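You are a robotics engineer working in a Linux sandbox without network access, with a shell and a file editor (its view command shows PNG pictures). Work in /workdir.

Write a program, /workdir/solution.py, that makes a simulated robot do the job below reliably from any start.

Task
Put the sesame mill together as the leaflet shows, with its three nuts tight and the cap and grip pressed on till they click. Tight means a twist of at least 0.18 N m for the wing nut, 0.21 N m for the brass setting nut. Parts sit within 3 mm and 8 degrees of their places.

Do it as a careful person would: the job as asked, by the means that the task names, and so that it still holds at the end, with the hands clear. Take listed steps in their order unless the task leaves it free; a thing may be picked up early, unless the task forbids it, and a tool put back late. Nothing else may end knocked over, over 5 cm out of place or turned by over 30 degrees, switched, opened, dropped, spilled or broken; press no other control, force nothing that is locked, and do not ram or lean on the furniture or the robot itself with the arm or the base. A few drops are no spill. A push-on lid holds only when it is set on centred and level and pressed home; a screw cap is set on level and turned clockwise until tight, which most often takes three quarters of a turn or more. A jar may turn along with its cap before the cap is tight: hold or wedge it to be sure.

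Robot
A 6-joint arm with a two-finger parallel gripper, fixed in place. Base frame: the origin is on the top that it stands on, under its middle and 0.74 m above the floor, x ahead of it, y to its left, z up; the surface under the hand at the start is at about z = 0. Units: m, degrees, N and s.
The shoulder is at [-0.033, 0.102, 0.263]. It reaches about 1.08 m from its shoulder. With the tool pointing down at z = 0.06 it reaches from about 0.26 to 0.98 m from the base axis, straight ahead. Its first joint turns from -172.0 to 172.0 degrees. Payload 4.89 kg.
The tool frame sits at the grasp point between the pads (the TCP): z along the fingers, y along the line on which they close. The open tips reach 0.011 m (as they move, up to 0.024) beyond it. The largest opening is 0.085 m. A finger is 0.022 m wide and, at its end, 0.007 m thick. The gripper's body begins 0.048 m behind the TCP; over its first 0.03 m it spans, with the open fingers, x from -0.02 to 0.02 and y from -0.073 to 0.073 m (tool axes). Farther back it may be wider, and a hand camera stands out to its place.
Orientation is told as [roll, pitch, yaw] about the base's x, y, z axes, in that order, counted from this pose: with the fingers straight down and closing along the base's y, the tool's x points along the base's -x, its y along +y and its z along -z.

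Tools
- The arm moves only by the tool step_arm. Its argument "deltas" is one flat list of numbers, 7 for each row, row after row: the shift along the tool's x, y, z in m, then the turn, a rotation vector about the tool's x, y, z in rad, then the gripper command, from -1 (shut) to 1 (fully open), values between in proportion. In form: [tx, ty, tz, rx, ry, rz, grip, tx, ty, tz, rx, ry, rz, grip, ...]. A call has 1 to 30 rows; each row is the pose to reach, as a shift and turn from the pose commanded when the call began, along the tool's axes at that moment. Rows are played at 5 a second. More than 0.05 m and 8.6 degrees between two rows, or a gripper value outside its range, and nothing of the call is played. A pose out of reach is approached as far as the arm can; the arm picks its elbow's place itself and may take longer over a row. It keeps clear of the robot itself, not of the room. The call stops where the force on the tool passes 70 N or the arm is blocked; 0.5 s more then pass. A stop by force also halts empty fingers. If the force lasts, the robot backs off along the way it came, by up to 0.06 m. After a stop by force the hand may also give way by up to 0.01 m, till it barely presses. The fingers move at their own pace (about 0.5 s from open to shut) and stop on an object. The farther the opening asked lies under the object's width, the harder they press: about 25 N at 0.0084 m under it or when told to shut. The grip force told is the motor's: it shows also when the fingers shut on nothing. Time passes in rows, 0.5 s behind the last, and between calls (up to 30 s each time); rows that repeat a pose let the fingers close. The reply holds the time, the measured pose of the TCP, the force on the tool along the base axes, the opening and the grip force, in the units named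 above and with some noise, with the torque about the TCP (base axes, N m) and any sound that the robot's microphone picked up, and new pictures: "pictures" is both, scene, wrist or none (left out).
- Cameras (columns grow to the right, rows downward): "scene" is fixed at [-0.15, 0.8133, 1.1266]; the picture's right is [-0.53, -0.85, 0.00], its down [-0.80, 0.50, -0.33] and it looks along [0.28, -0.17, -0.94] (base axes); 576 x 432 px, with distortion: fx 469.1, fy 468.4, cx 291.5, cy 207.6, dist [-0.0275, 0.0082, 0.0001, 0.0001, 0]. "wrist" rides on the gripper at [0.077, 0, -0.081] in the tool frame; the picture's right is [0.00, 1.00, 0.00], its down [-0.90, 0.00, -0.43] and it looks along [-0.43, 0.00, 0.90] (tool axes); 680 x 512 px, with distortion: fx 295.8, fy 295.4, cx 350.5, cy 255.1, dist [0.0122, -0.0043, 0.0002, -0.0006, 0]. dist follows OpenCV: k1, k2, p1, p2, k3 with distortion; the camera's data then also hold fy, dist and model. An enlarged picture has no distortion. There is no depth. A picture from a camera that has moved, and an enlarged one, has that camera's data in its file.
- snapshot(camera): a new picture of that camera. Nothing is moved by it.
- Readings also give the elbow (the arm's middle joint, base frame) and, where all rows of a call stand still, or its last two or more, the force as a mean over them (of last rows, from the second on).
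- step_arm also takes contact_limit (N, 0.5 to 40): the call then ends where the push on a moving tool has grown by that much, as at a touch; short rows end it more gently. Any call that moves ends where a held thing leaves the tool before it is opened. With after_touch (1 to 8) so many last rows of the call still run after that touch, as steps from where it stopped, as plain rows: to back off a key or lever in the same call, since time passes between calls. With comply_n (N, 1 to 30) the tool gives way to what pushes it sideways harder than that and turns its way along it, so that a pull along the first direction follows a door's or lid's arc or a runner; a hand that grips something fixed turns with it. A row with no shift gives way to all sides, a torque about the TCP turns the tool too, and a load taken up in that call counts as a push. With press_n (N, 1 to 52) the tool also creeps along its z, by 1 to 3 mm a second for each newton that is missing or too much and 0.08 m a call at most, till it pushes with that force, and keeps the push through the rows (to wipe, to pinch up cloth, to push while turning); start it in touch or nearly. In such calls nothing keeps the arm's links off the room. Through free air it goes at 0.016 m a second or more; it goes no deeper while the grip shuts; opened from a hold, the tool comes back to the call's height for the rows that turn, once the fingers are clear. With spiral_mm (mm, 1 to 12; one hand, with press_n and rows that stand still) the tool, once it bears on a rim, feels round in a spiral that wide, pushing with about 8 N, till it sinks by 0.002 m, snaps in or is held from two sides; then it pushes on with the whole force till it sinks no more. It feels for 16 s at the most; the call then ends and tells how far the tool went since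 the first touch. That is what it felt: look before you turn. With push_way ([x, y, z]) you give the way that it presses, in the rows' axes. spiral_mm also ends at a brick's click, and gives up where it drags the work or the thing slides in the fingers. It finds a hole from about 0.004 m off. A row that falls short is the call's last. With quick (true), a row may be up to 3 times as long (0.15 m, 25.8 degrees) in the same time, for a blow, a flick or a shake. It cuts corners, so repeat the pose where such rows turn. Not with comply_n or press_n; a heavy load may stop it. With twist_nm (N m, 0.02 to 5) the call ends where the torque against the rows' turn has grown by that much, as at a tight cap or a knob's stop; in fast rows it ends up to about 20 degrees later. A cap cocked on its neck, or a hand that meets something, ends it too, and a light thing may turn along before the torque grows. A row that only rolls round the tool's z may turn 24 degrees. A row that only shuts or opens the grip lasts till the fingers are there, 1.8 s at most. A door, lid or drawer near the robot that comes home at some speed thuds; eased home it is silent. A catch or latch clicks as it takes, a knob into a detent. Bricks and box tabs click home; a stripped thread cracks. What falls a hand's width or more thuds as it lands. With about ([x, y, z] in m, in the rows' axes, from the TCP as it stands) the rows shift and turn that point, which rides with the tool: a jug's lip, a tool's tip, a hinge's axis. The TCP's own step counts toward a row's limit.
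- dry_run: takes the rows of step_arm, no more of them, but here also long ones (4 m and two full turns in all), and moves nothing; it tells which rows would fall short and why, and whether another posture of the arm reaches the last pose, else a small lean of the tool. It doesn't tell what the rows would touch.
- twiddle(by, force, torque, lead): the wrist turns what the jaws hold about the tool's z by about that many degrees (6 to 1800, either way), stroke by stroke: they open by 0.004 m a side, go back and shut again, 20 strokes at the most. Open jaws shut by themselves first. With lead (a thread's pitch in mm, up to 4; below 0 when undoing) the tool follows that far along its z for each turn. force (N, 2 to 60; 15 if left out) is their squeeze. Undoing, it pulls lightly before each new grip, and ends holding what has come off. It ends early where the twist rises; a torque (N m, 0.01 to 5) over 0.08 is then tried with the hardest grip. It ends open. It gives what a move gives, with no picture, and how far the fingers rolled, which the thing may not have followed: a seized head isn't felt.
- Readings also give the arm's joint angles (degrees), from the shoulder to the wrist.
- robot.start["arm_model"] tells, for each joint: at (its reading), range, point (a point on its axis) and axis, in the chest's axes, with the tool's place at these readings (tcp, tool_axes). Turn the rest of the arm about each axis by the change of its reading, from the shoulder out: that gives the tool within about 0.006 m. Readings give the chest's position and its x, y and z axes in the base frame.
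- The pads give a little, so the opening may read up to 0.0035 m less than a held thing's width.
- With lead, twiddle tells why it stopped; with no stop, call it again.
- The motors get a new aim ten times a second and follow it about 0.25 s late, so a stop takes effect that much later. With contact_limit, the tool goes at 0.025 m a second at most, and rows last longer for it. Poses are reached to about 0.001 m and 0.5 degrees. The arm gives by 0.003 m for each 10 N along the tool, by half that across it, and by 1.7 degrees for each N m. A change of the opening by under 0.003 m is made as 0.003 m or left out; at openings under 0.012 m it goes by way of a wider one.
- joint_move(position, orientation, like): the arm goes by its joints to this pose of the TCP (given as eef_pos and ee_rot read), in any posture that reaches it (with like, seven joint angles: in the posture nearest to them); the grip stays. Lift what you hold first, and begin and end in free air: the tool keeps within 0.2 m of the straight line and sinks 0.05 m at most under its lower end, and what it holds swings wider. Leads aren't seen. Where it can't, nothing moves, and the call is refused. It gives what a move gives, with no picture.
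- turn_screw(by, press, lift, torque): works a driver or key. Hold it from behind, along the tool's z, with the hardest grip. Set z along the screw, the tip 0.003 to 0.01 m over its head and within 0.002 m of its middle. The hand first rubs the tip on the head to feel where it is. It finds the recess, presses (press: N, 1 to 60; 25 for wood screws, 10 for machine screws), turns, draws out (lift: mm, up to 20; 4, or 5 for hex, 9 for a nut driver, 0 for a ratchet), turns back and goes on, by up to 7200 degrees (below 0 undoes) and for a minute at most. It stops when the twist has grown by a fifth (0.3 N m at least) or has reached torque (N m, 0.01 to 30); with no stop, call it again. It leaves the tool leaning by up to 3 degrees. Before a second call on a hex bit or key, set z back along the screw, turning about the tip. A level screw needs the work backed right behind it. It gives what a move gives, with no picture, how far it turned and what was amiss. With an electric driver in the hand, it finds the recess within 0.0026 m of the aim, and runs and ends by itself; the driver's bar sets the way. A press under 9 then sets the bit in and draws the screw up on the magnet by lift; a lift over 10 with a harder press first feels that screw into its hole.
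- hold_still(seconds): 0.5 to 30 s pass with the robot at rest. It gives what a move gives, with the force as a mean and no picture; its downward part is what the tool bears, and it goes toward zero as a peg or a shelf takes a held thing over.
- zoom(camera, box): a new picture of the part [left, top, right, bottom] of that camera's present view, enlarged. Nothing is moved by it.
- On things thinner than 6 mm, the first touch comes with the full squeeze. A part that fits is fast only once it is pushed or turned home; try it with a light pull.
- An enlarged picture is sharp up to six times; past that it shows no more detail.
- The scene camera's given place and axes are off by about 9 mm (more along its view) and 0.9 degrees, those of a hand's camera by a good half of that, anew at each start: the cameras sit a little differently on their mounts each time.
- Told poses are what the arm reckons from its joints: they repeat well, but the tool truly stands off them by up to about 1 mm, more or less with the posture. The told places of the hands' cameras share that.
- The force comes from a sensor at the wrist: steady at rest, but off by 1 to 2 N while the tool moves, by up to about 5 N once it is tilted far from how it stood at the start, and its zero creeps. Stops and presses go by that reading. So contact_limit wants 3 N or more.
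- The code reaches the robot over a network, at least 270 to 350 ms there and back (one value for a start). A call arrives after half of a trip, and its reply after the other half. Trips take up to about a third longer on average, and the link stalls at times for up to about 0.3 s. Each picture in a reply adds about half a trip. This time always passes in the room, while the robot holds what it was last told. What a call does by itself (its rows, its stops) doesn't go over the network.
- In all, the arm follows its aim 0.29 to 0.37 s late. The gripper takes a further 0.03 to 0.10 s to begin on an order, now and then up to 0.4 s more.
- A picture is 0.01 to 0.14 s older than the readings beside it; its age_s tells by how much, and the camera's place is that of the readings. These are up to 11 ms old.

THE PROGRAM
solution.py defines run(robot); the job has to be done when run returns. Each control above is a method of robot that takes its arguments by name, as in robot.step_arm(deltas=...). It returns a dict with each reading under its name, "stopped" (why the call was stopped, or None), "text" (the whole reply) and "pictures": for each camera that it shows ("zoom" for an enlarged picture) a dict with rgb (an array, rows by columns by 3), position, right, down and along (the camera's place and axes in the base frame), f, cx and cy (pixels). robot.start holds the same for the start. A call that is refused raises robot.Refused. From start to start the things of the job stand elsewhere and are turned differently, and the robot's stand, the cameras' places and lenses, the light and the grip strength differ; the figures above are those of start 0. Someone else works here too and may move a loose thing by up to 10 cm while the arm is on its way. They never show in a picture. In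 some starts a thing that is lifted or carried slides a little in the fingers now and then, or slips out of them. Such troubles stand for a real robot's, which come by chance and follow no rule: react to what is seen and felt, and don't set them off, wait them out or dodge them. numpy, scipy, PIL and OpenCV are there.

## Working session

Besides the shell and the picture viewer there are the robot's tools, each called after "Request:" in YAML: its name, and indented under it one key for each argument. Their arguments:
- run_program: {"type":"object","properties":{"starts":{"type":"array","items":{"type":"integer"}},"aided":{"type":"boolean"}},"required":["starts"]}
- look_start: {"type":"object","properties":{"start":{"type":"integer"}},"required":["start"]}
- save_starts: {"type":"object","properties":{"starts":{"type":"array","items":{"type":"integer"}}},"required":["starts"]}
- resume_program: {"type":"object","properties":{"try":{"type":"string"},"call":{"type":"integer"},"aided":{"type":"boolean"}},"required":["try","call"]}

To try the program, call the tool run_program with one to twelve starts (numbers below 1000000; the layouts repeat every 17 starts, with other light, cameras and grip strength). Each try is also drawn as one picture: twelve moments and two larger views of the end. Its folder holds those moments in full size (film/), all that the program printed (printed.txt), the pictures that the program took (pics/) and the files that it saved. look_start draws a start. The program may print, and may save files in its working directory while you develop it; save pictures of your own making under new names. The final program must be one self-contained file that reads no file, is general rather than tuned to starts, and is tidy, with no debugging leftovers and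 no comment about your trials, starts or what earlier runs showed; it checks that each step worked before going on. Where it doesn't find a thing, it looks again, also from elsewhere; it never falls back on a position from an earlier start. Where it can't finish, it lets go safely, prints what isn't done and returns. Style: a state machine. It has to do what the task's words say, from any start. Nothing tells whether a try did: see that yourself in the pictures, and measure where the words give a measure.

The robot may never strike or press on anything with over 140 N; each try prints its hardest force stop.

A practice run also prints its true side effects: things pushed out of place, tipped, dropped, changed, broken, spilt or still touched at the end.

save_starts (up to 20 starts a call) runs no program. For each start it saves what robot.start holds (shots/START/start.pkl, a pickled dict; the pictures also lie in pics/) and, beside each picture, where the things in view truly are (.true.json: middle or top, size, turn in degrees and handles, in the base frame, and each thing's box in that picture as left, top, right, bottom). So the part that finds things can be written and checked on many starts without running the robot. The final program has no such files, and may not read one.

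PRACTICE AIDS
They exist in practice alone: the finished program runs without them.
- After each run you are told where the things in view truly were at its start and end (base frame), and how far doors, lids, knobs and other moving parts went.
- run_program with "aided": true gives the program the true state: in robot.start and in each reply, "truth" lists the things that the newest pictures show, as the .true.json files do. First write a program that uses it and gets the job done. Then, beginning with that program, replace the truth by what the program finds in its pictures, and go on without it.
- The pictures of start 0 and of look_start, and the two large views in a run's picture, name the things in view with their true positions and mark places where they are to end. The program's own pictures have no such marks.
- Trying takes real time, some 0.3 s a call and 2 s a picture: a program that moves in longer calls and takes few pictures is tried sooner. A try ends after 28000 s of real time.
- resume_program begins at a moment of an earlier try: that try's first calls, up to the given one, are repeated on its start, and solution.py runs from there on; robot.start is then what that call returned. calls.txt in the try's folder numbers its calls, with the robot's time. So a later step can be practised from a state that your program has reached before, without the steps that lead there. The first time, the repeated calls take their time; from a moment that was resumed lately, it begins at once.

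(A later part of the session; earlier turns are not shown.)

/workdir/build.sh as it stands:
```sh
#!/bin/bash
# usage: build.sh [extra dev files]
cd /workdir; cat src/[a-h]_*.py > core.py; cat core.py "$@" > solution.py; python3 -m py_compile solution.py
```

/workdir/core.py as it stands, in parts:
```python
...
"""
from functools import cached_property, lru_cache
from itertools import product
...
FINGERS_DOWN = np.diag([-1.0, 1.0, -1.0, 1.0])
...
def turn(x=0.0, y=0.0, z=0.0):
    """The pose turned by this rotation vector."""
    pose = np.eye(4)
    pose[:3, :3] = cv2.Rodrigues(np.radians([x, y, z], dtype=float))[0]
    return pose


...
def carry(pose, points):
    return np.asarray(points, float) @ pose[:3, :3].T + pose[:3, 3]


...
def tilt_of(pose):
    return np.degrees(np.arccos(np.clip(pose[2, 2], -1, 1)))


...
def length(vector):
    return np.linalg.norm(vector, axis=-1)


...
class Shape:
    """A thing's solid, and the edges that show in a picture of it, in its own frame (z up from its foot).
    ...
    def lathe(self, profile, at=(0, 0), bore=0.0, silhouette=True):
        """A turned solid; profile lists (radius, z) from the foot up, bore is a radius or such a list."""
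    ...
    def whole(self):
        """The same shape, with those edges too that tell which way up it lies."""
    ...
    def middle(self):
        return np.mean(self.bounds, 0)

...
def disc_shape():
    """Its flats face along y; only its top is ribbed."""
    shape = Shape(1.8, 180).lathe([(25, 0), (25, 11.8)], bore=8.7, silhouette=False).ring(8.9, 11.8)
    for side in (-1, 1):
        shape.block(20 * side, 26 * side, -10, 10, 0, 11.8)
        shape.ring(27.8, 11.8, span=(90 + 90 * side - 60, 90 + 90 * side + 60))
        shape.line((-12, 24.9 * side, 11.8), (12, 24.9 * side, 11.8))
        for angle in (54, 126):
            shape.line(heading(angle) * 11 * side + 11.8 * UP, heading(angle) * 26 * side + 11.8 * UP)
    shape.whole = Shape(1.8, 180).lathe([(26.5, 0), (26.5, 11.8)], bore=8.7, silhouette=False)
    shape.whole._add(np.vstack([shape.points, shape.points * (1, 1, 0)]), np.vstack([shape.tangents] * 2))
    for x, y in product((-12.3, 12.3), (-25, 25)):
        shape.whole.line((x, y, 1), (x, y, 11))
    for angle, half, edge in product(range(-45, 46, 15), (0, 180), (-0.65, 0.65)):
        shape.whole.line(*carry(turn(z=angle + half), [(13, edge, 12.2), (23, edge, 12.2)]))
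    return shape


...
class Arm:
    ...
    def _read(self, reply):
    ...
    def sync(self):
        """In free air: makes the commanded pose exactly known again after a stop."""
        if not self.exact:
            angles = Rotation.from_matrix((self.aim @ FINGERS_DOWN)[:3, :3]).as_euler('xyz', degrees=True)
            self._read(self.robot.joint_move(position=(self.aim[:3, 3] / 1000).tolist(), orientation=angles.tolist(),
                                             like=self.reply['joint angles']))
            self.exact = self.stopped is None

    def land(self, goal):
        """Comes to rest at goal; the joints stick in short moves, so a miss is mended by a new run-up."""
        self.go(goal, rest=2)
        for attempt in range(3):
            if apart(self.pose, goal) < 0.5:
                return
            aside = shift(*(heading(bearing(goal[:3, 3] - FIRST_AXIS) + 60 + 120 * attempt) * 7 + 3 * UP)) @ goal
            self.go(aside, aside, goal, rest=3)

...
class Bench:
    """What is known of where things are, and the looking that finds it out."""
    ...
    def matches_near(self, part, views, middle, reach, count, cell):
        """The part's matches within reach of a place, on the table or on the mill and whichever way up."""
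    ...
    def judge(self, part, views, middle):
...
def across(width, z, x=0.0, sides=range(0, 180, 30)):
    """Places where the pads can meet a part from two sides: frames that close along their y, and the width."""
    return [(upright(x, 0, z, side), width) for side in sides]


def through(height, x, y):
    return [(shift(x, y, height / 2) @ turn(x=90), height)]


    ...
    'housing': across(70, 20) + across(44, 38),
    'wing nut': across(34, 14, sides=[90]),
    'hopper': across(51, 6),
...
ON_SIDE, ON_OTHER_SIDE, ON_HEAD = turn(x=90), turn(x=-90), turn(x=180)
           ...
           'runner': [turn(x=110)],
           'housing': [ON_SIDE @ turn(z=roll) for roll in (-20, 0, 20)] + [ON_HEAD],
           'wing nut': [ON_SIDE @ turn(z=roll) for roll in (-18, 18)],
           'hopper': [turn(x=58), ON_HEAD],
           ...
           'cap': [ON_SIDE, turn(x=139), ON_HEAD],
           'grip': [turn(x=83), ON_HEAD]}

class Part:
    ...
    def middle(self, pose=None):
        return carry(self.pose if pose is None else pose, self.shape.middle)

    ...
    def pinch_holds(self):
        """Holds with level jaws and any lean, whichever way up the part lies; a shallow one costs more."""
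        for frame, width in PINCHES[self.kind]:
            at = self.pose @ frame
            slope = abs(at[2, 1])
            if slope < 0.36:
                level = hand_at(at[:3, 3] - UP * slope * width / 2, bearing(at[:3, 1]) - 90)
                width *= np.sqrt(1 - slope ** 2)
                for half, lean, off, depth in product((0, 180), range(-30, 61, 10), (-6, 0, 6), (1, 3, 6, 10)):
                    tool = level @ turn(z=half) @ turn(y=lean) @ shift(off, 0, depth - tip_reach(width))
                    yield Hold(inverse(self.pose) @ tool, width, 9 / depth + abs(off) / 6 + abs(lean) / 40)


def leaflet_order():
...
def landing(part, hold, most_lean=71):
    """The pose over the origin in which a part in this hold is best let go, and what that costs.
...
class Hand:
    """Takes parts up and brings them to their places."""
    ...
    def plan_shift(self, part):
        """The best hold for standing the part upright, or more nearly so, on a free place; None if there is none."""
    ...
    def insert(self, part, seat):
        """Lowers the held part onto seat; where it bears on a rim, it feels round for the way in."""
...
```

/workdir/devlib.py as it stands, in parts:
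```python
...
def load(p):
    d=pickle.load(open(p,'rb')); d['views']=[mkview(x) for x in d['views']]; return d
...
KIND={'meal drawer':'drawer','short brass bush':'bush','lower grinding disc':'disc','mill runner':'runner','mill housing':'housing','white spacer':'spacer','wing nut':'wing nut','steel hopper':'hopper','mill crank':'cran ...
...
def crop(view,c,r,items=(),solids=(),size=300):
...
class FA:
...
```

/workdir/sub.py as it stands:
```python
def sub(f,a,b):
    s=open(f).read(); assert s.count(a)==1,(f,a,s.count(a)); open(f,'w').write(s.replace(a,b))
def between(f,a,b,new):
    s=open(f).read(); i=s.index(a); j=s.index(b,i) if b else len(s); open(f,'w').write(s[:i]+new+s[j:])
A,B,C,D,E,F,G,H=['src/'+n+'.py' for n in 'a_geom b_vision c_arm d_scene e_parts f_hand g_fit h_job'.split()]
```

```bash
cd /workdir && grep -A1 "^37[56] " runs/029_start29/replies.txt | cut -c1-330; grep -A1 "^376 " runs/029_start23/replies.txt | cut -c1-230; cat > tmp/q.py <<'E'
import sys,glob,pickle; sys.path.insert(0,'/workdir')
from devlib import *
rows=[]
def first(run,a): return sorted(f for f in glob.glob('runs/029_start%d/near*.pkl'%run) if int(f[-7:-4])>=a)[0]
for f in [first(29,372),first(20,150),first(26,225),first(19,283),first(23,146),first(27,97)]:
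    d=load(f); p=next(p for p in leaflet_order() if p.name==d['name'])
    c=min((np.multiply(t['centre'],1000) for t in d['truth'] if KIND.get(t['name'])==p.kind),key=lambda c:length(c-d['middle']))
    vs=(d['views']*2)[:3]; print(f,len(d['views']),c,d['middle'])
    rows.append(np.hstack([crop(v,c,p.radius+12,size=250) for v in vs]))
cv2.imwrite('tmp/a.png',np.vstack([np.hstack(rows[i:i+2]) for i in (0,2,4)]))
E
python3 tmp/q.py
```

```text
375 step_arm {'deltas': 10, 'contact_limit': 7}
   time: 955.9 | eef_pos: [0.1642, 0.3642, 0.0242] | ee_rot: [0.1, 0.0, -60.7] | contact_force: [0.8, -1.5, -0.2] | mean force: [0.82, -1.28, -0.05] | torque: [0.25, 0.11, 0.01] | finger_gap: 0.0437 | gripper_force: 0.1 | joint angles: [53.3, 24.4, 0.0, 144.1, 168.6, 90.0, 114.1] | elbow: [0.1592, 0.1452, 0.6499] | joints allow 
376 step_arm {'deltas': 2}
   time: 957.4 | eef_pos: [0.1658, 0.365, 0.0289] | ee_rot: [0.3, -0.1, -60.7] | contact_force: [2.9, -1.4, 5.5] | mean force: [0.18, -2.41, 5.53] | torque: [0.29, 0.04, 0.02] | finger_gap: 0.0137 | gripper_force: 43.6 | joint angles: [53.4, 23.5, 0.0, 143.9, 167.6, 90.3, 114.1] | elbow: [0.155, 0.1401, 0.6529] | joints allow a 
376 step_arm {'deltas': 10, 'contact_limit': 7}
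   time: 1148.6 | eef_pos: [0.0526, 0.4299, 0.0374] | ee_rot: [-0.1, -30.0, 116.8] | contact_force: [-0.1, -2.7, 2.5] | torque: [0.37, -0.05, -0.08] | finger_gap: 0.0272 | gripper_force: 0.6 | joint angles: [57.4, 35.8, 0.0, 151.3
runs/029_start29/near372.pkl 3 [166. 360.   7.] [165.71 360.02   6.93]
runs/029_start20/near150.pkl 3 [ 30. 314.  31.] [ 28.98 314.23  22.02]
runs/029_start26/near225.pkl 3 [151. 840.  19.] [141.66 845.71  17.5 ]
runs/029_start19/near286.pkl 2 [ 45. 535.  25.] [ 51.07 531.45  28.69]
runs/029_start23/near151.pkl 2 [ 54. 438.  25.] [ 50.76 440.55  30.13]
runs/029_start27/near102.pkl 2 [143. 835.  25.] [140.74 829.99  27.49]
```

View /workdir/tmp/a.png

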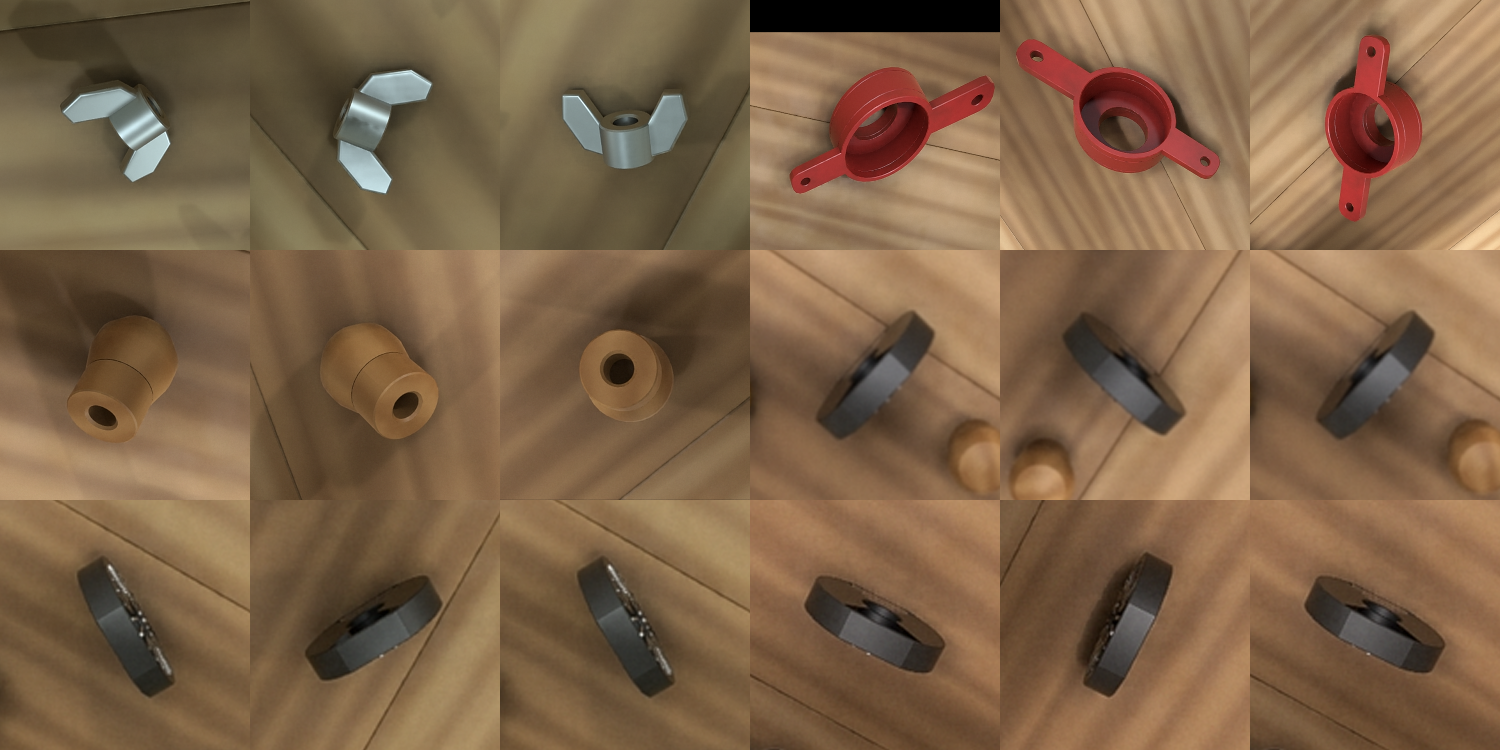

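```bash
cd /workdir && python3 - <<'E'
from sub import *
sub(A,"shape.whole = Shape(1.8, 180).lathe([(26.5, 0), (26.5, 11.8)], bore=8.7, silhouette=False)\n",
"""shape.whole = Shape(1.8, 180).lathe([(25, 0), (25, 12.8)], bore=8.7, silhouette=False)
    shape.whole.blocks, shape.whole.walls = shape.blocks, Shape(1.8).lathe([(27.8, 0), (27.8, 11.8)]).walls
""")
sub(E,"for roll in (-20, 0, 20)] + [ON_HEAD],","for roll in (-20, 0, 20)] + [turn(x=137), ON_HEAD],")
sub(E,"'grip': [turn(x=83), ON_HEAD]}","'grip': [turn(x=83), turn(x=146), ON_HEAD]}")
sub(E,"[ON_SIDE @ turn(z=roll) for roll in (-18, 18)],","[ON_SIDE @ turn(z=roll) for roll in (-18, 18)] + [turn(x=120)],")
sub(E,"'wing nut': across(34, 14, sides=[90]),","'wing nut': across(34, 14, sides=[90]) + through(18.5, 0, 0),")
sub(E,"if slope < 0.36:","if slope < 0.27:")
between(C,"        if not self.exact:\n","    def land(",'''        if not self.exact:
            angles = Rotation.from_matrix((self.aim @ FINGERS_DOWN)[:3, :3]).as_euler('xyz', degrees=True)
            with suppress(self.refusal):
                self._read(self.robot.joint_move(position=(self.aim[:3, 3] / 1000).tolist(),
                                                 orientation=angles.tolist(), like=self.reply['joint angles']))
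                self.exact = self.stopped is None

''')
sub(C,"suppress(self.refusal)","suppress(self.robot.Refused)")
sub(A,"from functools import","from contextlib import suppress\nfrom functools import")
E
./build.sh dev_base.py; cat > t24.py <<'E'
"""offline: far search + close judge on given near pkl files"""
from devlib import *
import sys
core.DEBUG_FOUND=lambda *a:0; core.DEBUG=lambda *a:0
def one(f):
    d=load(f); b=Bench(None,leaflet_order()); b.mill,b.table_tint,b.leaflet=d['mill'],d['tint'],d['leaflet']
    for p,q in zip(b.parts,d['poses']): p.pose=q
    p=next(p for p in b.parts if p.name==d['name'])
    t=min((t for t in d['truth'] if KIND.get(t['name'])==p.kind),key=lambda t:length(np.multiply(t['centre'],1000)-d['middle'])); c=np.multiply(t['centre'],1000)
    fmt=lambda m:'t%.0f:%.2f/%.2f@%.0f'%(tilt_of(m.pose),m.merit,m.share,length(p.middle(m.pose)-c))
    r=b.matches_near(p,d['views'],d['middle'],*d['args']); o=''
    if d['args'][1]==1:
        q=b.judge(p,d['views'],d['middle']); o='NONE' if q is None else 't%.0f'%tilt_of(q)
        if q is not None:
            p.pose=q; hd=Hand(FA(),b); h=hd.plan_shift(p)
            if h: pose,c2=landing(p,h); o+=' w%.0f c%.1f tilt%.0f fall%.0f'%(h.width,h.cost,tilt_of(pose),carry(pose,p.shape.cloud)[:,2].min())
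    return '%s %s t%s | %s | %s'%(f[5:-4],p.kind,t['tilt'],' '.join(map(fmt,r[:3])),o)
from multiprocessing import Pool
for r in Pool(2).imap(one,['runs/%s_start%s/near%03d.pkl'%(*a.split(':')[:2],int(a.split(':')[2])) for a in sys.argv[1:]]): print(r,flush=True)
E
export OMP_NUM_THREADS=1; time python3 t24.py 029:29:372 029:29:390 029:20:150 029:26:225 029:19:286 029:23:151 029:27:102 027:4:315 027:6:213 027:6:163 027:3:171 027:6:188
```

```text
029_start29/near372 wing nut t90 | t90:0.33/0.78@0 t90:0.12/0.53@0 t120:0.08/0.49@1 | t90 w18 c1.5 tilt40 fall10
029_start29/near390 wing nut t90 | t90:0.30/0.73@0 t90:0.09/0.45@1 t120:0.05/0.33@2 | t90 w18 c1.5 tilt40 fall10
029_start20/near150 housing t137 | t137:0.18/0.40@0 t180:0.07/0.30@9 t0:0.05/0.26@10 | t137
029_start26/near225 grip t146 | t146:0.20/0.63@1 t83:0.03/0.31@7 t180:0.02/0.24@9 | t146 w27 c2.2 tilt46 fall-0
029_start19/near286 disc t90 | t90:0.41/0.70@0 t90:0.28/0.60@3 t90:0.28/0.60@3 | 
029_start23/near151 disc t90 | t90:0.43/0.76@1 t90:0.33/0.66@3 t90:0.25/0.51@3 | 
029_start27/near102 disc t90 | t90:0.49/0.85@1 t90:0.34/0.69@3 t90:0.29/0.62@3 | 
027_start4/near315 disc t90 | t90:0.19/0.50@1 t90:0.13/0.40@1 t90:0.11/0.38@1 | t90 w56 c3.0 tilt10 fall1
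027_start6/near213 disc t0 | t180:0.33/0.74@1 t0:0.33/0.62@1 t90:0.06/0.42@19 | t0 w56 c0.0 tilt0 fall0
027_start6/near163 disc t180 | t180:0.33/0.71@0 t0:0.14/0.52@0 t90:0.01/0.35@23 | t180 w56 c4.8 tilt80 fall-0
027_start3/near171 disc t90 | t90:0.28/0.62@1 t90:0.27/0.61@1 t90:0.24/0.59@1 | t90 w54 c2.6 tilt5 fall1
027_start6/near188 disc t90 | t90:0.19/0.63@0 t90:0.17/0.62@1 t90:0.17/0.58@0 | t90 w54 c2.6 tilt5 fall1
real	0m53.386s
user	1m42.667s
sys	0m0.807s
```

```bash
cd /workdir && ./build.sh dev_base.py && cp -r src src_030
```

```text
(no output)
```

Request:
run_program:
  starts: [0,5,16,30,31,32,33,34,35,36,39,42]
  aided: true

```text
start 0: the program ran to its end; ended at 1529 s after 571 calls; force stops 0; side effects: none; picture: runs/030_start0/film.png
truly, at the start (base frame, m): meal drawer middle [0.305, 0.436, 0.017], turned -73.0 degrees; short brass bush middle [0.075, 0.712, 0.007], turned -86.0 degrees; lower grinding disc middle [0.083, 0.899, 0.006], turned -66.0 degrees; mill runner middle [0.085, 0.807, 0.033], turned -94.0 degrees; mill housing middle [0.401, 0.924, 0.022], turned -124.0 degrees; white spacer middle [0.167, 0.294, 0.006], turned -98.0 degrees; white spacer middle [0.258, 0.212, 0.006], turned -68.0 degrees; steel hopper middle [0.23, 0.732, 0.016], turned -82.0 degrees; mill crank middle [0.362, 0.322, 0.012], turned -82.0 degrees; blue collar middle [0.102, 0.384, 0.004], turned -114.0 degrees; wing nut middle [0.089, 0.445, 0.01], turned -86.0 degrees; wing nut middle [0.297, 0.28, 0.01], turned -89.0 degrees; crank grip middle [0.011, 0.449, 0.018], turned -109.0 degrees; brass setting nut middle [0.137, 0.476, 0.007], turned -53.0 degrees; axle cap middle [0.214, 0.323, 0.008], turned -98.0 degrees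; thumb nut middle [0.223, 0.126, 0.009], turned 180.0 degrees
truly, at the end (base frame, m): meal drawer middle [0.239, 0.6, 0.025], turned -90.0 degrees; mill runner middle [0.25, 0.6, 0.1], turned -149.0 degrees; mill housing middle [0.25, 0.6, 0.076], turned 90.0 degrees; white spacer middle [0.25, 0.664, 0.068], turned 128.0 degrees; white spacer middle [0.25, 0.536, 0.068], turned -128.0 degrees; steel hopper middle [0.25, 0.6, 0.102], turned -90.0 degrees; mill crank middle [0.251, 0.566, 0.134], turned -90.0 degrees; blue collar middle [0.25, 0.6, 0.138], turned -144.0 degrees; wing nut middle [0.25, 0.536, 0.083], turned -139.0 degrees; wing nut middle [0.25, 0.664, 0.083], turned -136.0 degrees; crank grip middle [0.251, 0.528, 0.152], turned -124.0 degrees; brass setting nut middle [0.25, 0.6, 0.149], turned -23.0 degrees; axle cap middle [0.25, 0.6, 0.168], turned -83.0 degrees
drawer: it is no longer where it was
The mill is together.

start 5: the program ran to its end; ended at 1593 s after 614 calls; force stops 0; side effects: none; picture: runs/030_start5/film.png
truly, at the start (base frame, m): meal drawer middle [0.344, 0.494, 0.017], turned -112.0 degrees; short brass bush middle [0.083, 0.743, 0.007], turned -121.0 degrees; lower grinding disc middle [0.155, 0.863, 0.006], turned -58.0 degrees; mill runner middle [0.07, 0.829, 0.033], turned -82.0 degrees; mill housing middle [0.28, 0.937, 0.022], turned -64.0 degrees; white spacer middle [0.216, 0.236, 0.006], turned -76.0 degrees; white spacer middle [0.411, 0.251, 0.006], turned -97.0 degrees; steel hopper middle [0.369, 0.681, 0.016], turned -75.0 degrees; mill crank middle [0.267, 0.355, 0.012], turned -92.0 degrees; blue collar middle [0.08, 0.355, 0.004], turned -61.0 degrees; wing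 nut middle [0.098, 0.425, 0.01], turned -79.0 degrees; wing nut middle [0.323, 0.401, 0.01], turned -87.0 degrees; crank grip middle [0.188, 0.505, 0.018], turned -67.0 degrees; brass setting nut middle [0.12, 0.491, 0.007], turned -113.0 degrees; axle cap middle [0.177, 0.374, 0.008], turned -93.0 degrees; mill leaflet middle [0.55, 0.578, 0.133], turned -91.0 degrees
truly, at the end (base frame, m): meal drawer middle [0.239, 0.599, 0.025], turned -90.0 degrees; mill runner middle [0.25, 0.6, 0.1], turned -90.0 degrees; mill housing middle [0.251, 0.599, 0.076], turned 90.0 degrees; white spacer middle [0.25, 0.663, 0.068], turned -61.0 degrees; white spacer middle [0.25, 0.535, 0.068], turned -22.0 degrees; steel hopper middle [0.25, 0.6, 0.102], turned -41.0 degrees; mill crank middle [0.249, 0.565, 0.134], turned -92.0 degrees; blue collar middle [0.251, 0.6, 0.138], turned -88.0 degrees; wing nut middle [0.25, 0.664, 0.083], turned -130.0 degrees; wing nut middle [0.25, 0.536, 0.083], turned -139.0 degrees; crank grip middle [0.247, 0.528, 0.152], turned -67.0 degrees; brass setting nut middle [0.25, 0.6, 0.149], turned -130.0 degrees; axle cap middle [0.25, 0.6, 0.168], turned -93.0 degrees
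lower disc: the lower disc is not between the pads
runner: the arm was stopped on its way: stopped in row 5: the held thing left the tool; the commanded pose is now the measured one
hopper: the arm was stopped on its way: stopped in row 9: the held thing left the tool; the commanded pose is now the measured one
The mill is together.

start 16: the program ran to its end; ended at 1521 s after 564 calls; force stops 0; side effects: none; picture: runs/030_start16/film.png
truly, at the start (base frame, m): meal drawer middle [0.367, 0.499, 0.017], turned -103.0 degrees; short brass bush middle [0.188, 0.687, 0.007], turned -68.0 degrees; lower grinding disc middle [0.07, 0.864, 0.006], turned -55.0 degrees; mill runner middle [0.042, 0.724, 0.033], turned -121.0 degrees; mill housing middle [0.318, 0.945, 0.022], turned -64.0 degrees; white spacer middle [0.204, 0.24, 0.006], turned -71.0 degrees; white spacer middle [0.262, 0.282, 0.006], turned -96.0 degrees; steel hopper middle [0.283, 0.75, 0.016], turned -104.0 degrees; mill crank middle [0.278, 0.357, 0.012], turned -71.0 degrees; blue collar middle [0.04, 0.345, 0.004], turned -91.0 degrees; wing nut middle [0.243, 0.476, 0.01], turned -101.0 degrees; wing nut middle [0.102, 0.283, 0.01], turned -110.0 degrees; crank grip middle [0.183, 0.521, 0.018], turned -128.0 degrees; brass setting nut middle [0.072, 0.58, 0.007], turned -62.0 degrees; axle cap middle [0.162, 0.292, 0.008], turned -70.0 degrees
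truly, at the end (base frame, m): meal drawer middle [0.239, 0.6, 0.025], turned -90.0 degrees; mill runner middle [0.25, 0.6, 0.1], turned -150.0 degrees; mill housing middle [0.25, 0.599, 0.076], turned 90.0 degrees; white spacer middle [0.25, 0.536, 0.068], turned -149.0 degrees; white spacer middle [0.25, 0.664, 0.068], turned 144.0 degrees; steel hopper middle [0.251, 0.6, 0.102], turned -104.0 degrees; mill crank middle [0.251, 0.565, 0.134], turned -90.0 degrees; blue collar middle [0.25, 0.6, 0.138], turned -121.0 degrees; wing nut middle [0.25, 0.664, 0.083], turned -135.0 degrees; wing nut middle [0.25, 0.536, 0.083], turned 98.0 degrees; crank grip middle [0.25, 0.528, 0.152], turned -99.0 degrees; brass setting nut middle [0.25, 0.6, 0.149], turned -49.0 degrees; axle cap middle [0.25, 0.6, 0.168], turned -55.0 degrees
first spacer: the first spacer is not between the pads
first spacer: the first spacer does not go down
The mill is together.

start 30: the program ran to its end; ended at 1653 s after 642 calls; force stops 0; side effects: none; picture: runs/030_start30/film.png
truly, at the start (base frame, m): meal drawer middle [0.235, 0.476, 0.017], turned -108.0 degrees; short brass bush middle [0.109, 0.667, 0.007], turned -95.0 degrees; lower grinding disc middle [0.052, 0.873, 0.006], turned -123.0 degrees; mill runner middle [0.174, 0.825, 0.033], turned -73.0 degrees; mill housing middle [0.196, 0.965, 0.022], turned -91.0 degrees; white spacer middle [0.13, 0.254, 0.006], turned -80.0 degrees; white spacer middle [0.272, 0.261, 0.006], turned -72.0 degrees; steel hopper middle [0.302, 0.796, 0.016], turned -75.0 degrees; mill crank middle [0.33, 0.352, 0.012], turned -55.0 degrees; blue collar middle [0.205, 0.332, 0.004], turned -95.0 degrees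; wing nut middle [0.253, 0.391, 0.01], turned -108.0 degrees; wing nut middle [0.253, 0.323, 0.01], turned -82.0 degrees; crank grip middle [0.111, 0.446, 0.018], turned -68.0 degrees; brass setting nut middle [0.135, 0.504, 0.007], turned -86.0 degrees; axle cap middle [0.115, 0.321, 0.008], turned -61.0 degrees; forming tube middle [0.303, 0.052, 0.017], turned -90.0 degrees
truly, at the end (base frame, m): meal drawer middle [0.238, 0.6, 0.025], turned -90.0 degrees; mill runner middle [0.25, 0.6, 0.1], turned -89.0 degrees; mill housing middle [0.25, 0.6, 0.076], turned -90.0 degrees; white spacer middle [0.25, 0.536, 0.068], turned -170.0 degrees; white spacer middle [0.25, 0.664, 0.068], turned 168.0 degrees; steel hopper middle [0.25, 0.6, 0.102], turned 107.0 degrees; mill crank middle [0.25, 0.566, 0.134], turned -90.0 degrees; blue collar middle [0.25, 0.6, 0.138], turned -81.0 degrees; wing nut middle [0.25, 0.536, 0.083], turned -137.0 degrees; wing nut middle [0.25, 0.664, 0.083], turned -135.0 degrees; crank grip middle [0.251, 0.529, 0.152], turned -75.0 degrees; brass setting nut middle [0.25, 0.6, 0.149], turned -57.0 degrees; axle cap middle [0.25, 0.6, 0.168], turned -61.0 degrees
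housing: the housing is not between the pads
housing: the arm was stopped on its way: stopped in row 1: the held thing left the tool; the commanded pose is now the measured one
hopper: the hopper has moved in the fingers
The mill is together.

start 31: the program ran to its end; ended at 1438 s after 555 calls; force stops 0; side effects: none; picture: runs/030_start31/film.png
truly, at the start (base frame, m): meal drawer middle [0.253, 0.438, 0.017], turned -99.0 degrees; short brass bush middle [0.159, 0.674, 0.007], turned -83.0 degrees; lower grinding disc middle [0.151, 0.863, 0.006], turned -91.0 degrees; mill runner middle [0.045, 0.725, 0.033], turned -92.0 degrees; mill housing middle [0.259, 0.96, 0.022], turned -81.0 degrees; white spacer middle [0.226, 0.275, 0.006], turned -98.0 degrees; white spacer middle [0.322, 0.211, 0.006], turned -121.0 degrees; steel hopper middle [0.239, 0.746, 0.016], turned -74.0 degrees; mill crank middle [0.296, 0.338, 0.012], turned -90.0 degrees; blue collar middle [0.149, 0.382, 0.004], turned -106.0 degrees; wing nut middle [0.105, 0.364, 0.01], turned -107.0 degrees; wing nut middle [0.178, 0.32, 0.01], turned -89.0 degrees; crank grip middle [0.104, 0.461, 0.018], turned -128.0 degrees; brass setting nut middle [0.1, 0.532, 0.007], turned -82.0 degrees; axle cap middle [0.016, 0.395, 0.008], turned -126.0 degrees
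truly, at the end (base frame, m): meal drawer middle [0.238, 0.601, 0.025], turned -90.0 degrees; mill runner middle [0.25, 0.6, 0.1], turned -89.0 degrees; mill housing middle [0.251, 0.6, 0.076], turned 90.0 degrees; white spacer middle [0.25, 0.664, 0.068], turned 142.0 degrees; white spacer middle [0.25, 0.536, 0.068], turned -46.0 degrees; steel hopper middle [0.25, 0.6, 0.102], turned -89.0 degrees; mill crank middle [0.251, 0.566, 0.134], turned -90.0 degrees; blue collar middle [0.25, 0.6, 0.138], turned -92.0 degrees; wing nut middle [0.25, 0.536, 0.083], turned -141.0 degrees; wing nut middle [0.25, 0.664, 0.083], turned -134.0 degrees; crank grip middle [0.251, 0.529, 0.152], turned -142.0 degrees; brass setting nut middle [0.25, 0.6, 0.149], turned -39.0 degrees; axle cap middle [0.25, 0.6, 0.168], turned -141.0 degrees; mill leaflet middle [0.489, 0.638, 0.133], turned -103.0 degrees
The mill is together.

start 32: the program ran to its end; ended at 1556 s after 563 calls; force stops 0; side effects: none; picture: runs/030_start32/film.png
truly, at the start (base frame, m): meal drawer middle [0.241, 0.491, 0.017], turned -90.0 degrees; short brass bush middle [0.07, 0.613, 0.007], turned -60.0 degrees; lower grinding disc middle [0.109, 0.81, 0.006], turned -83.0 degrees; mill runner middle [0.092, 0.681, 0.033], turned -84.0 degrees; mill housing middle [0.306, 0.925, 0.022], turned -104.0 degrees; white spacer middle [0.08, 0.344, 0.006], turned -101.0 degrees; white spacer middle [0.37, 0.238, 0.006], turned -105.0 degrees; steel hopper middle [0.302, 0.747, 0.016], turned -69.0 degrees; mill crank middle [0.256, 0.32, 0.012], turned -79.0 degrees; blue collar middle [0.166, 0.367, 0.004], turned -100.0 degrees; wing nut middle [0.329, 0.462, 0.01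], turned -101.0 degrees; wing nut middle [0.34, 0.314, 0.01], turned -85.0 degrees; crank grip middle [0.043, 0.515, 0.018], turned -62.0 degrees; brass setting nut middle [0.141, 0.509, 0.007], turned -100.0 degrees; axle cap middle [0.122, 0.384, 0.008], turned -122.0 degrees
truly, at the end (base frame, m): meal drawer middle [0.238, 0.6, 0.025], turned -90.0 degrees; mill runner middle [0.25, 0.6, 0.1], turned -89.0 degrees; mill housing middle [0.25, 0.6, 0.076], turned 90.0 degrees; white spacer middle [0.25, 0.663, 0.068], turned 95.0 degrees; white spacer middle [0.25, 0.536, 0.068], turned -31.0 degrees; steel hopper middle [0.249, 0.6, 0.102], turned -69.0 degrees; mill crank middle [0.25, 0.566, 0.134], turned -90.0 degrees; blue collar middle [0.25, 0.6, 0.138], turned -87.0 degrees; wing nut middle [0.25, 0.664, 0.083], turned -136.0 degrees; wing nut middle [0.25, 0.536, 0.083], turned -142.0 degrees; crank grip middle [0.25, 0.528, 0.152], turned -76.0 degrees; brass setting nut middle [0.25, 0.6, 0.149], turned -84.0 degrees; axle cap middle [0.25, 0.6, 0.168], turned -122.0 degrees; mill leaflet middle [0.484, 0.669, 0.133], turned -93.0 degrees
brass bush: the brass bush does not go down
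second spacer: the second spacer is not between the pads
The mill is together.

start 33: the program ran to its end; ended at 1438 s after 549 calls; force stops 0; side effects: none; picture: runs/030_start33/film.png
truly, at the start (base frame, m): meal drawer middle [0.367, 0.499, 0.017], turned -103.0 degrees; short brass bush middle [0.188, 0.687, 0.007], turned -68.0 degrees; lower grinding disc middle [0.07, 0.864, 0.006], turned -55.0 degrees; mill runner middle [0.042, 0.724, 0.033], turned -121.0 degrees; mill housing middle [0.318, 0.945, 0.022], turned -64.0 degrees; white spacer middle [0.204, 0.24, 0.006], turned -71.0 degrees; white spacer middle [0.262, 0.282, 0.006], turned -96.0 degrees; steel hopper middle [0.283, 0.75, 0.016], turned -104.0 degrees; mill crank middle [0.278, 0.357, 0.012], turned -71.0 degrees; blue collar middle [0.04, 0.345, 0.004], turned -91.0 degrees; wing nut middle [0.243, 0.476, 0.01], turned -101.0 degrees; wing nut middle [0.102, 0.283, 0.01], turned -110.0 degrees; crank grip middle [0.183, 0.521, 0.018], turned -128.0 degrees; brass setting nut middle [0.072, 0.58, 0.007], turned -62.0 degrees; axle cap middle [0.162, 0.292, 0.008], turned -70.0 degrees; mill leaflet middle [0.562, 0.663, 0.133], turned -91.0 degrees
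truly, at the end (base frame, m): meal drawer middle [0.239, 0.6, 0.025], turned -90.0 degrees; mill runner middle [0.251, 0.6, 0.1], turned -149.0 degrees; mill housing middle [0.25, 0.599, 0.076], turned 90.0 degrees; white spacer middle [0.25, 0.664, 0.068], turned -56.0 degrees; white spacer middle [0.25, 0.535, 0.068], turned -37.0 degrees; steel hopper middle [0.25, 0.6, 0.102], turned -103.0 degrees; mill crank middle [0.251, 0.566, 0.134], turned -90.0 degrees; blue collar middle [0.25, 0.6, 0.138], turned -108.0 degrees; wing nut middle [0.25, 0.536, 0.083], turned -139.0 degrees; wing nut middle [0.25, 0.664, 0.083], turned -139.0 degrees; crank grip middle [0.25, 0.528, 0.152], turned -97.0 degrees; brass setting nut middle [0.25, 0.6, 0.149], turned -47.0 degrees; axle cap middle [0.25, 0.6, 0.168], turned -55.0 degrees
The mill is together.

start 34: the program ran to its end; ended at 1512 s after 585 calls; force stops 0; side effects: none; picture: runs/030_start34/film.png
truly, at the start (base frame, m): meal drawer middle [0.305, 0.436, 0.017], turned -73.0 degrees; short brass bush middle [0.075, 0.712, 0.007], turned -86.0 degrees; lower grinding disc middle [0.083, 0.899, 0.006], turned -66.0 degrees; mill runner middle [0.085, 0.807, 0.033], turned -94.0 degrees; mill housing middle [0.401, 0.924, 0.022], turned -124.0 degrees; white spacer middle [0.167, 0.294, 0.006], turned -98.0 degrees; white spacer middle [0.258, 0.212, 0.006], turned -68.0 degrees; steel hopper middle [0.23, 0.732, 0.016], turned -82.0 degrees; mill crank middle [0.362, 0.322, 0.012], turned -82.0 degrees; blue collar middle [0.102, 0.384, 0.004], turned -114.0 degrees; wing nut middle [0.089, 0.445, 0.01], turned -86.0 degrees; wing nut middle [0.297, 0.28, 0.01], turned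 -89.0 degrees; crank grip middle [0.011, 0.449, 0.018], turned -109.0 degrees; brass setting nut middle [0.137, 0.476, 0.007], turned -53.0 degrees; axle cap middle [0.214, 0.323, 0.008], turned -98.0 degrees
truly, at the end (base frame, m): meal drawer middle [0.239, 0.6, 0.025], turned -90.0 degrees; mill runner middle [0.251, 0.6, 0.1], turned -149.0 degrees; mill housing middle [0.25, 0.6, 0.076], turned 90.0 degrees; white spacer middle [0.251, 0.536, 0.068], turned 64.0 degrees; white spacer middle [0.25, 0.663, 0.068], turned -38.0 degrees; steel hopper middle [0.25, 0.6, 0.102], turned -96.0 degrees; mill crank middle [0.251, 0.566, 0.134], turned -90.0 degrees; blue collar middle [0.25, 0.6, 0.138], turned -115.0 degrees; wing nut middle [0.25, 0.664, 0.083], turned -136.0 degrees; wing nut middle [0.25, 0.536, 0.083], turned -138.0 degrees; crank grip middle [0.251, 0.528, 0.152], turned -129.0 degrees; brass setting nut middle [0.25, 0.6, 0.149], turned -25.0 degrees; axle cap middle [0.25, 0.6, 0.168], turned -83.0 degrees
first spacer: the arm was stopped on its way: stopped in row 9: the held thing left the tool; the commanded pose is now the measured one
The mill is together.

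start 35: the program ran to its end; ended at 1402 s after 536 calls; force stops 0; side effects: none; picture: runs/030_start35/film.png
truly, at the start (base frame, m): meal drawer middle [0.164, 0.486, 0.017], turned -81.0 degrees; short brass bush middle [0.156, 0.704, 0.007], turned -51.0 degrees; lower grinding disc middle [0.074, 0.898, 0.006], turned -54.0 degrees; mill runner middle [0.072, 0.813, 0.033], turned -96.0 degrees; mill housing middle [0.294, 0.941, 0.022], turned -118.0 degrees; white spacer middle [0.097, 0.294, 0.006], turned -129.0 degrees; white spacer middle [0.409, 0.313, 0.006], turned -76.0 degrees; steel hopper middle [0.255, 0.773, 0.016], turned -76.0 degrees; mill crank middle [0.316, 0.311, 0.012], turned -99.0 degrees; blue collar middle [0.218, 0.35, 0.004], turned -63.0 degrees; wing nut middle [0.299, 0.412, 0.01], turned -93.0 degrees; wing nut middle [0.254, 0.405, 0.01], turned -103.0 degrees; crank grip middle [0.096, 0.387, 0.018], turned -112.0 degrees; brass setting nut middle [0.053, 0.574, 0.007], turned -104.0 degrees; axle cap middle [0.078, 0.34, 0.008], turned -117.0 degrees
truly, at the end (base frame, m): meal drawer middle [0.239, 0.601, 0.025], turned -90.0 degrees; mill runner middle [0.25, 0.6, 0.1], turned -149.0 degrees; mill housing middle [0.25, 0.6, 0.076], turned 90.0 degrees; white spacer middle [0.25, 0.663, 0.068], turned 72.0 degrees; white spacer middle [0.251, 0.536, 0.068], turned -16.0 degrees; steel hopper middle [0.25, 0.6, 0.102], turned -76.0 degrees; mill crank middle [0.251, 0.566, 0.134], turned -90.0 degrees; blue collar middle [0.25, 0.6, 0.138], turned -50.0 degrees; wing nut middle [0.25, 0.536, 0.083], turned -139.0 degrees; wing nut middle [0.25, 0.664, 0.083], turned -141.0 degrees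; crank grip middle [0.251, 0.528, 0.152], turned -111.0 degrees; brass setting nut middle [0.25, 0.6, 0.149], turned -89.0 degrees; axle cap middle [0.25, 0.6, 0.168], turned -117.0 degrees; mill leaflet middle [0.496, 0.687, 0.133], turned -91.0 degrees
The mill is together.

start 36: the program ran to its end; ended at 1558 s after 563 calls; force stops 0; side effects: none; picture: runs/030_start36/film.png
truly, at the start (base frame, m): meal drawer middle [0.218, 0.453, 0.017], turned -87.0 degrees; short brass bush middle [0.142, 0.675, 0.007], turned -103.0 degrees; lower grinding disc middle [0.085, 0.933, 0.006], turned -67.0 degrees; mill runner middle [0.152, 0.808, 0.033], turned -60.0 degrees; mill housing middle [0.289, 0.926, 0.022], turned -71.0 degrees; white spacer middle [0.194, 0.196, 0.006], turned -107.0 degrees; white spacer middle [0.325, 0.238, 0.006], turned -88.0 degrees; steel hopper middle [0.277, 0.756, 0.016], turned -90.0 degrees; mill crank middle [0.297, 0.331, 0.012], turned -74.0 degrees; blue collar middle [0.072, 0.358, 0.004], turned -103.0 degrees; wing nut middle [0.191, 0.369, 0.01], turned -111.0 degrees; wing nut middle [0.096, 0.408, 0.01], turned -69.0 degrees; crank grip middle [0.145, 0.375, 0.018], turned -77.0 degrees; brass setting nut middle [0.088, 0.484, 0.007], turned -102.0 degrees; axle cap middle [0.229, 0.33, 0.008], turned -99.0 degrees
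truly, at the end (base frame, m): meal drawer middle [0.239, 0.6, 0.025], turned -90.0 degrees; mill runner middle [0.25, 0.6, 0.1], turned -91.0 degrees; mill housing middle [0.25, 0.6, 0.076], turned -90.0 degrees; white spacer middle [0.25, 0.664, 0.068], turned -88.0 degrees; white spacer middle [0.25, 0.536, 0.068], turned -13.0 degrees; steel hopper middle [0.251, 0.6, 0.102], turned -91.0 degrees; mill crank middle [0.25, 0.565, 0.134], turned -91.0 degrees; blue collar middle [0.25, 0.6, 0.138], turned -76.0 degrees; wing nut middle [0.25, 0.664, 0.083], turned -134.0 degrees; wing nut middle [0.25, 0.536, 0.083], turned -134.0 degrees; crank grip middle [0.25, 0.528, 0.152], turned -77.0 degrees; brass setting nut middle [0.25, 0.6, 0.149], turned -106.0 degrees; axle cap middle [0.25, 0.6, 0.168], turned -84.0 degrees; mill leaflet middle [0.451, 0.613, 0.133], turned -93.0 degrees
runner: the runner does not go down
The mill is together.

start 39: the program ran to its end; ended at 1438 s after 550 calls; force stops 0; side effects: none; picture: runs/030_start39/film.png
truly, at the start (base frame, m): meal drawer middle [0.344, 0.494, 0.017], turned -112.0 degrees; short brass bush middle [0.083, 0.743, 0.007], turned -121.0 degrees; lower grinding disc middle [0.155, 0.863, 0.006], turned -58.0 degrees; mill runner middle [0.07, 0.829, 0.033], turned -82.0 degrees; mill housing middle [0.28, 0.937, 0.022], turned -64.0 degrees; white spacer middle [0.216, 0.236, 0.006], turned -76.0 degrees; white spacer middle [0.411, 0.251, 0.006], turned -97.0 degrees; steel hopper middle [0.369, 0.681, 0.016], turned -75.0 degrees; mill crank middle [0.267, 0.355, 0.012], turned -92.0 degrees; blue collar middle [0.08, 0.355, 0.004], turned -61.0 degrees; wing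 nut middle [0.098, 0.425, 0.01], turned -79.0 degrees; wing nut middle [0.323, 0.401, 0.01], turned -87.0 degrees; crank grip middle [0.188, 0.505, 0.018], turned -67.0 degrees; brass setting nut middle [0.12, 0.491, 0.007], turned -113.0 degrees; axle cap middle [0.177, 0.374, 0.008], turned -93.0 degrees
truly, at the end (base frame, m): meal drawer middle [0.239, 0.6, 0.025], turned -90.0 degrees; mill runner middle [0.25, 0.6, 0.1], turned -89.0 degrees; mill housing middle [0.25, 0.6, 0.076], turned 90.0 degrees; white spacer middle [0.25, 0.663, 0.068], turned -61.0 degrees; white spacer middle [0.251, 0.536, 0.068], turned -22.0 degrees; steel hopper middle [0.25, 0.599, 0.102], turned -45.0 degrees; mill crank middle [0.251, 0.565, 0.134], turned -90.0 degrees; blue collar middle [0.25, 0.6, 0.138], turned -47.0 degrees; wing nut middle [0.25, 0.664, 0.083], turned -134.0 degrees; wing nut middle [0.25, 0.536, 0.083], turned -139.0 degrees; crank grip middle [0.251, 0.528, 0.152], turned -67.0 degrees; brass setting nut middle [0.25, 0.6, 0.149], turned -84.0 degrees; axle cap middle [0.25, 0.6, 0.168], turned -94.0 degrees
The mill is together.

start 42: the program ran to its end; ended at 1416 s after 568 calls; force stops 0; side effects: none; picture: runs/030_start42/film.png
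truly, at the start (base frame, m): meal drawer middle [0.57, 0.114, 0.017], turned -120.0 degrees; short brass bush middle [0.6, 0.432, 0.007], turned -151.0 degrees; lower grinding disc middle [0.714, 0.589, 0.006], turned -149.0 degrees; mill runner middle [0.619, 0.51, 0.033], turned -148.0 degrees; mill housing middle [0.859, 0.486, 0.022], turned -108.0 degrees; white spacer middle [0.373, 0.022, 0.006], turned -102.0 degrees; white spacer middle [0.407, -0.055, 0.006], turned -97.0 degrees; steel hopper middle [0.688, 0.33, 0.016], turned -121.0 degrees; mill crank middle [0.449, 0.012, 0.012], turned -118.0 degrees; blue collar middle [0.342, 0.057, 0.004], turned -129.0 degrees; wing nut middle [0.449, 0.159, 0.01], turned -152.0 degrees; wing nut middle [0.431, 0.097, 0.01], turned -166.0 degrees; crank grip middle [0.338, 0.241, 0.018], turned -121.0 degrees; brass setting nut middle [0.489, 0.24, 0.007], turned -167.0 degrees; axle cap middle [0.381, 0.076, 0.008], turned -121.0 degrees; mill leaflet middle [0.742, -0.017, 0.133], turned -143.0 degrees
truly, at the end (base frame, m): meal drawer middle [0.593, 0.256, 0.025], turned -135.0 degrees; mill runner middle [0.601, 0.248, 0.1], turned 166.0 degrees; mill housing middle [0.601, 0.247, 0.076], turned 45.0 degrees; white spacer middle [0.646, 0.292, 0.068], turned 139.0 degrees; white spacer middle [0.555, 0.202, 0.068], turned 37.0 degrees; steel hopper middle [0.602, 0.247, 0.102], turned -121.0 degrees; mill crank middle [0.576, 0.224, 0.134], turned -136.0 degrees; blue collar middle [0.601, 0.248, 0.138], turned -121.0 degrees; wing nut middle [0.556, 0.202, 0.083], turned 174.0 degrees; wing nut middle [0.646, 0.293, 0.083], turned 178.0 degrees; crank grip middle [0.549, 0.198, 0.152], turned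 -135.0 degrees; brass setting nut middle [0.601, 0.247, 0.149], turned 174.0 degrees; axle cap middle [0.601, 0.247, 0.168], turned -91.0 degrees; mill leaflet middle [0.742, -0.017, 0.133], turned -143.0 degrees
The mill is together.
```

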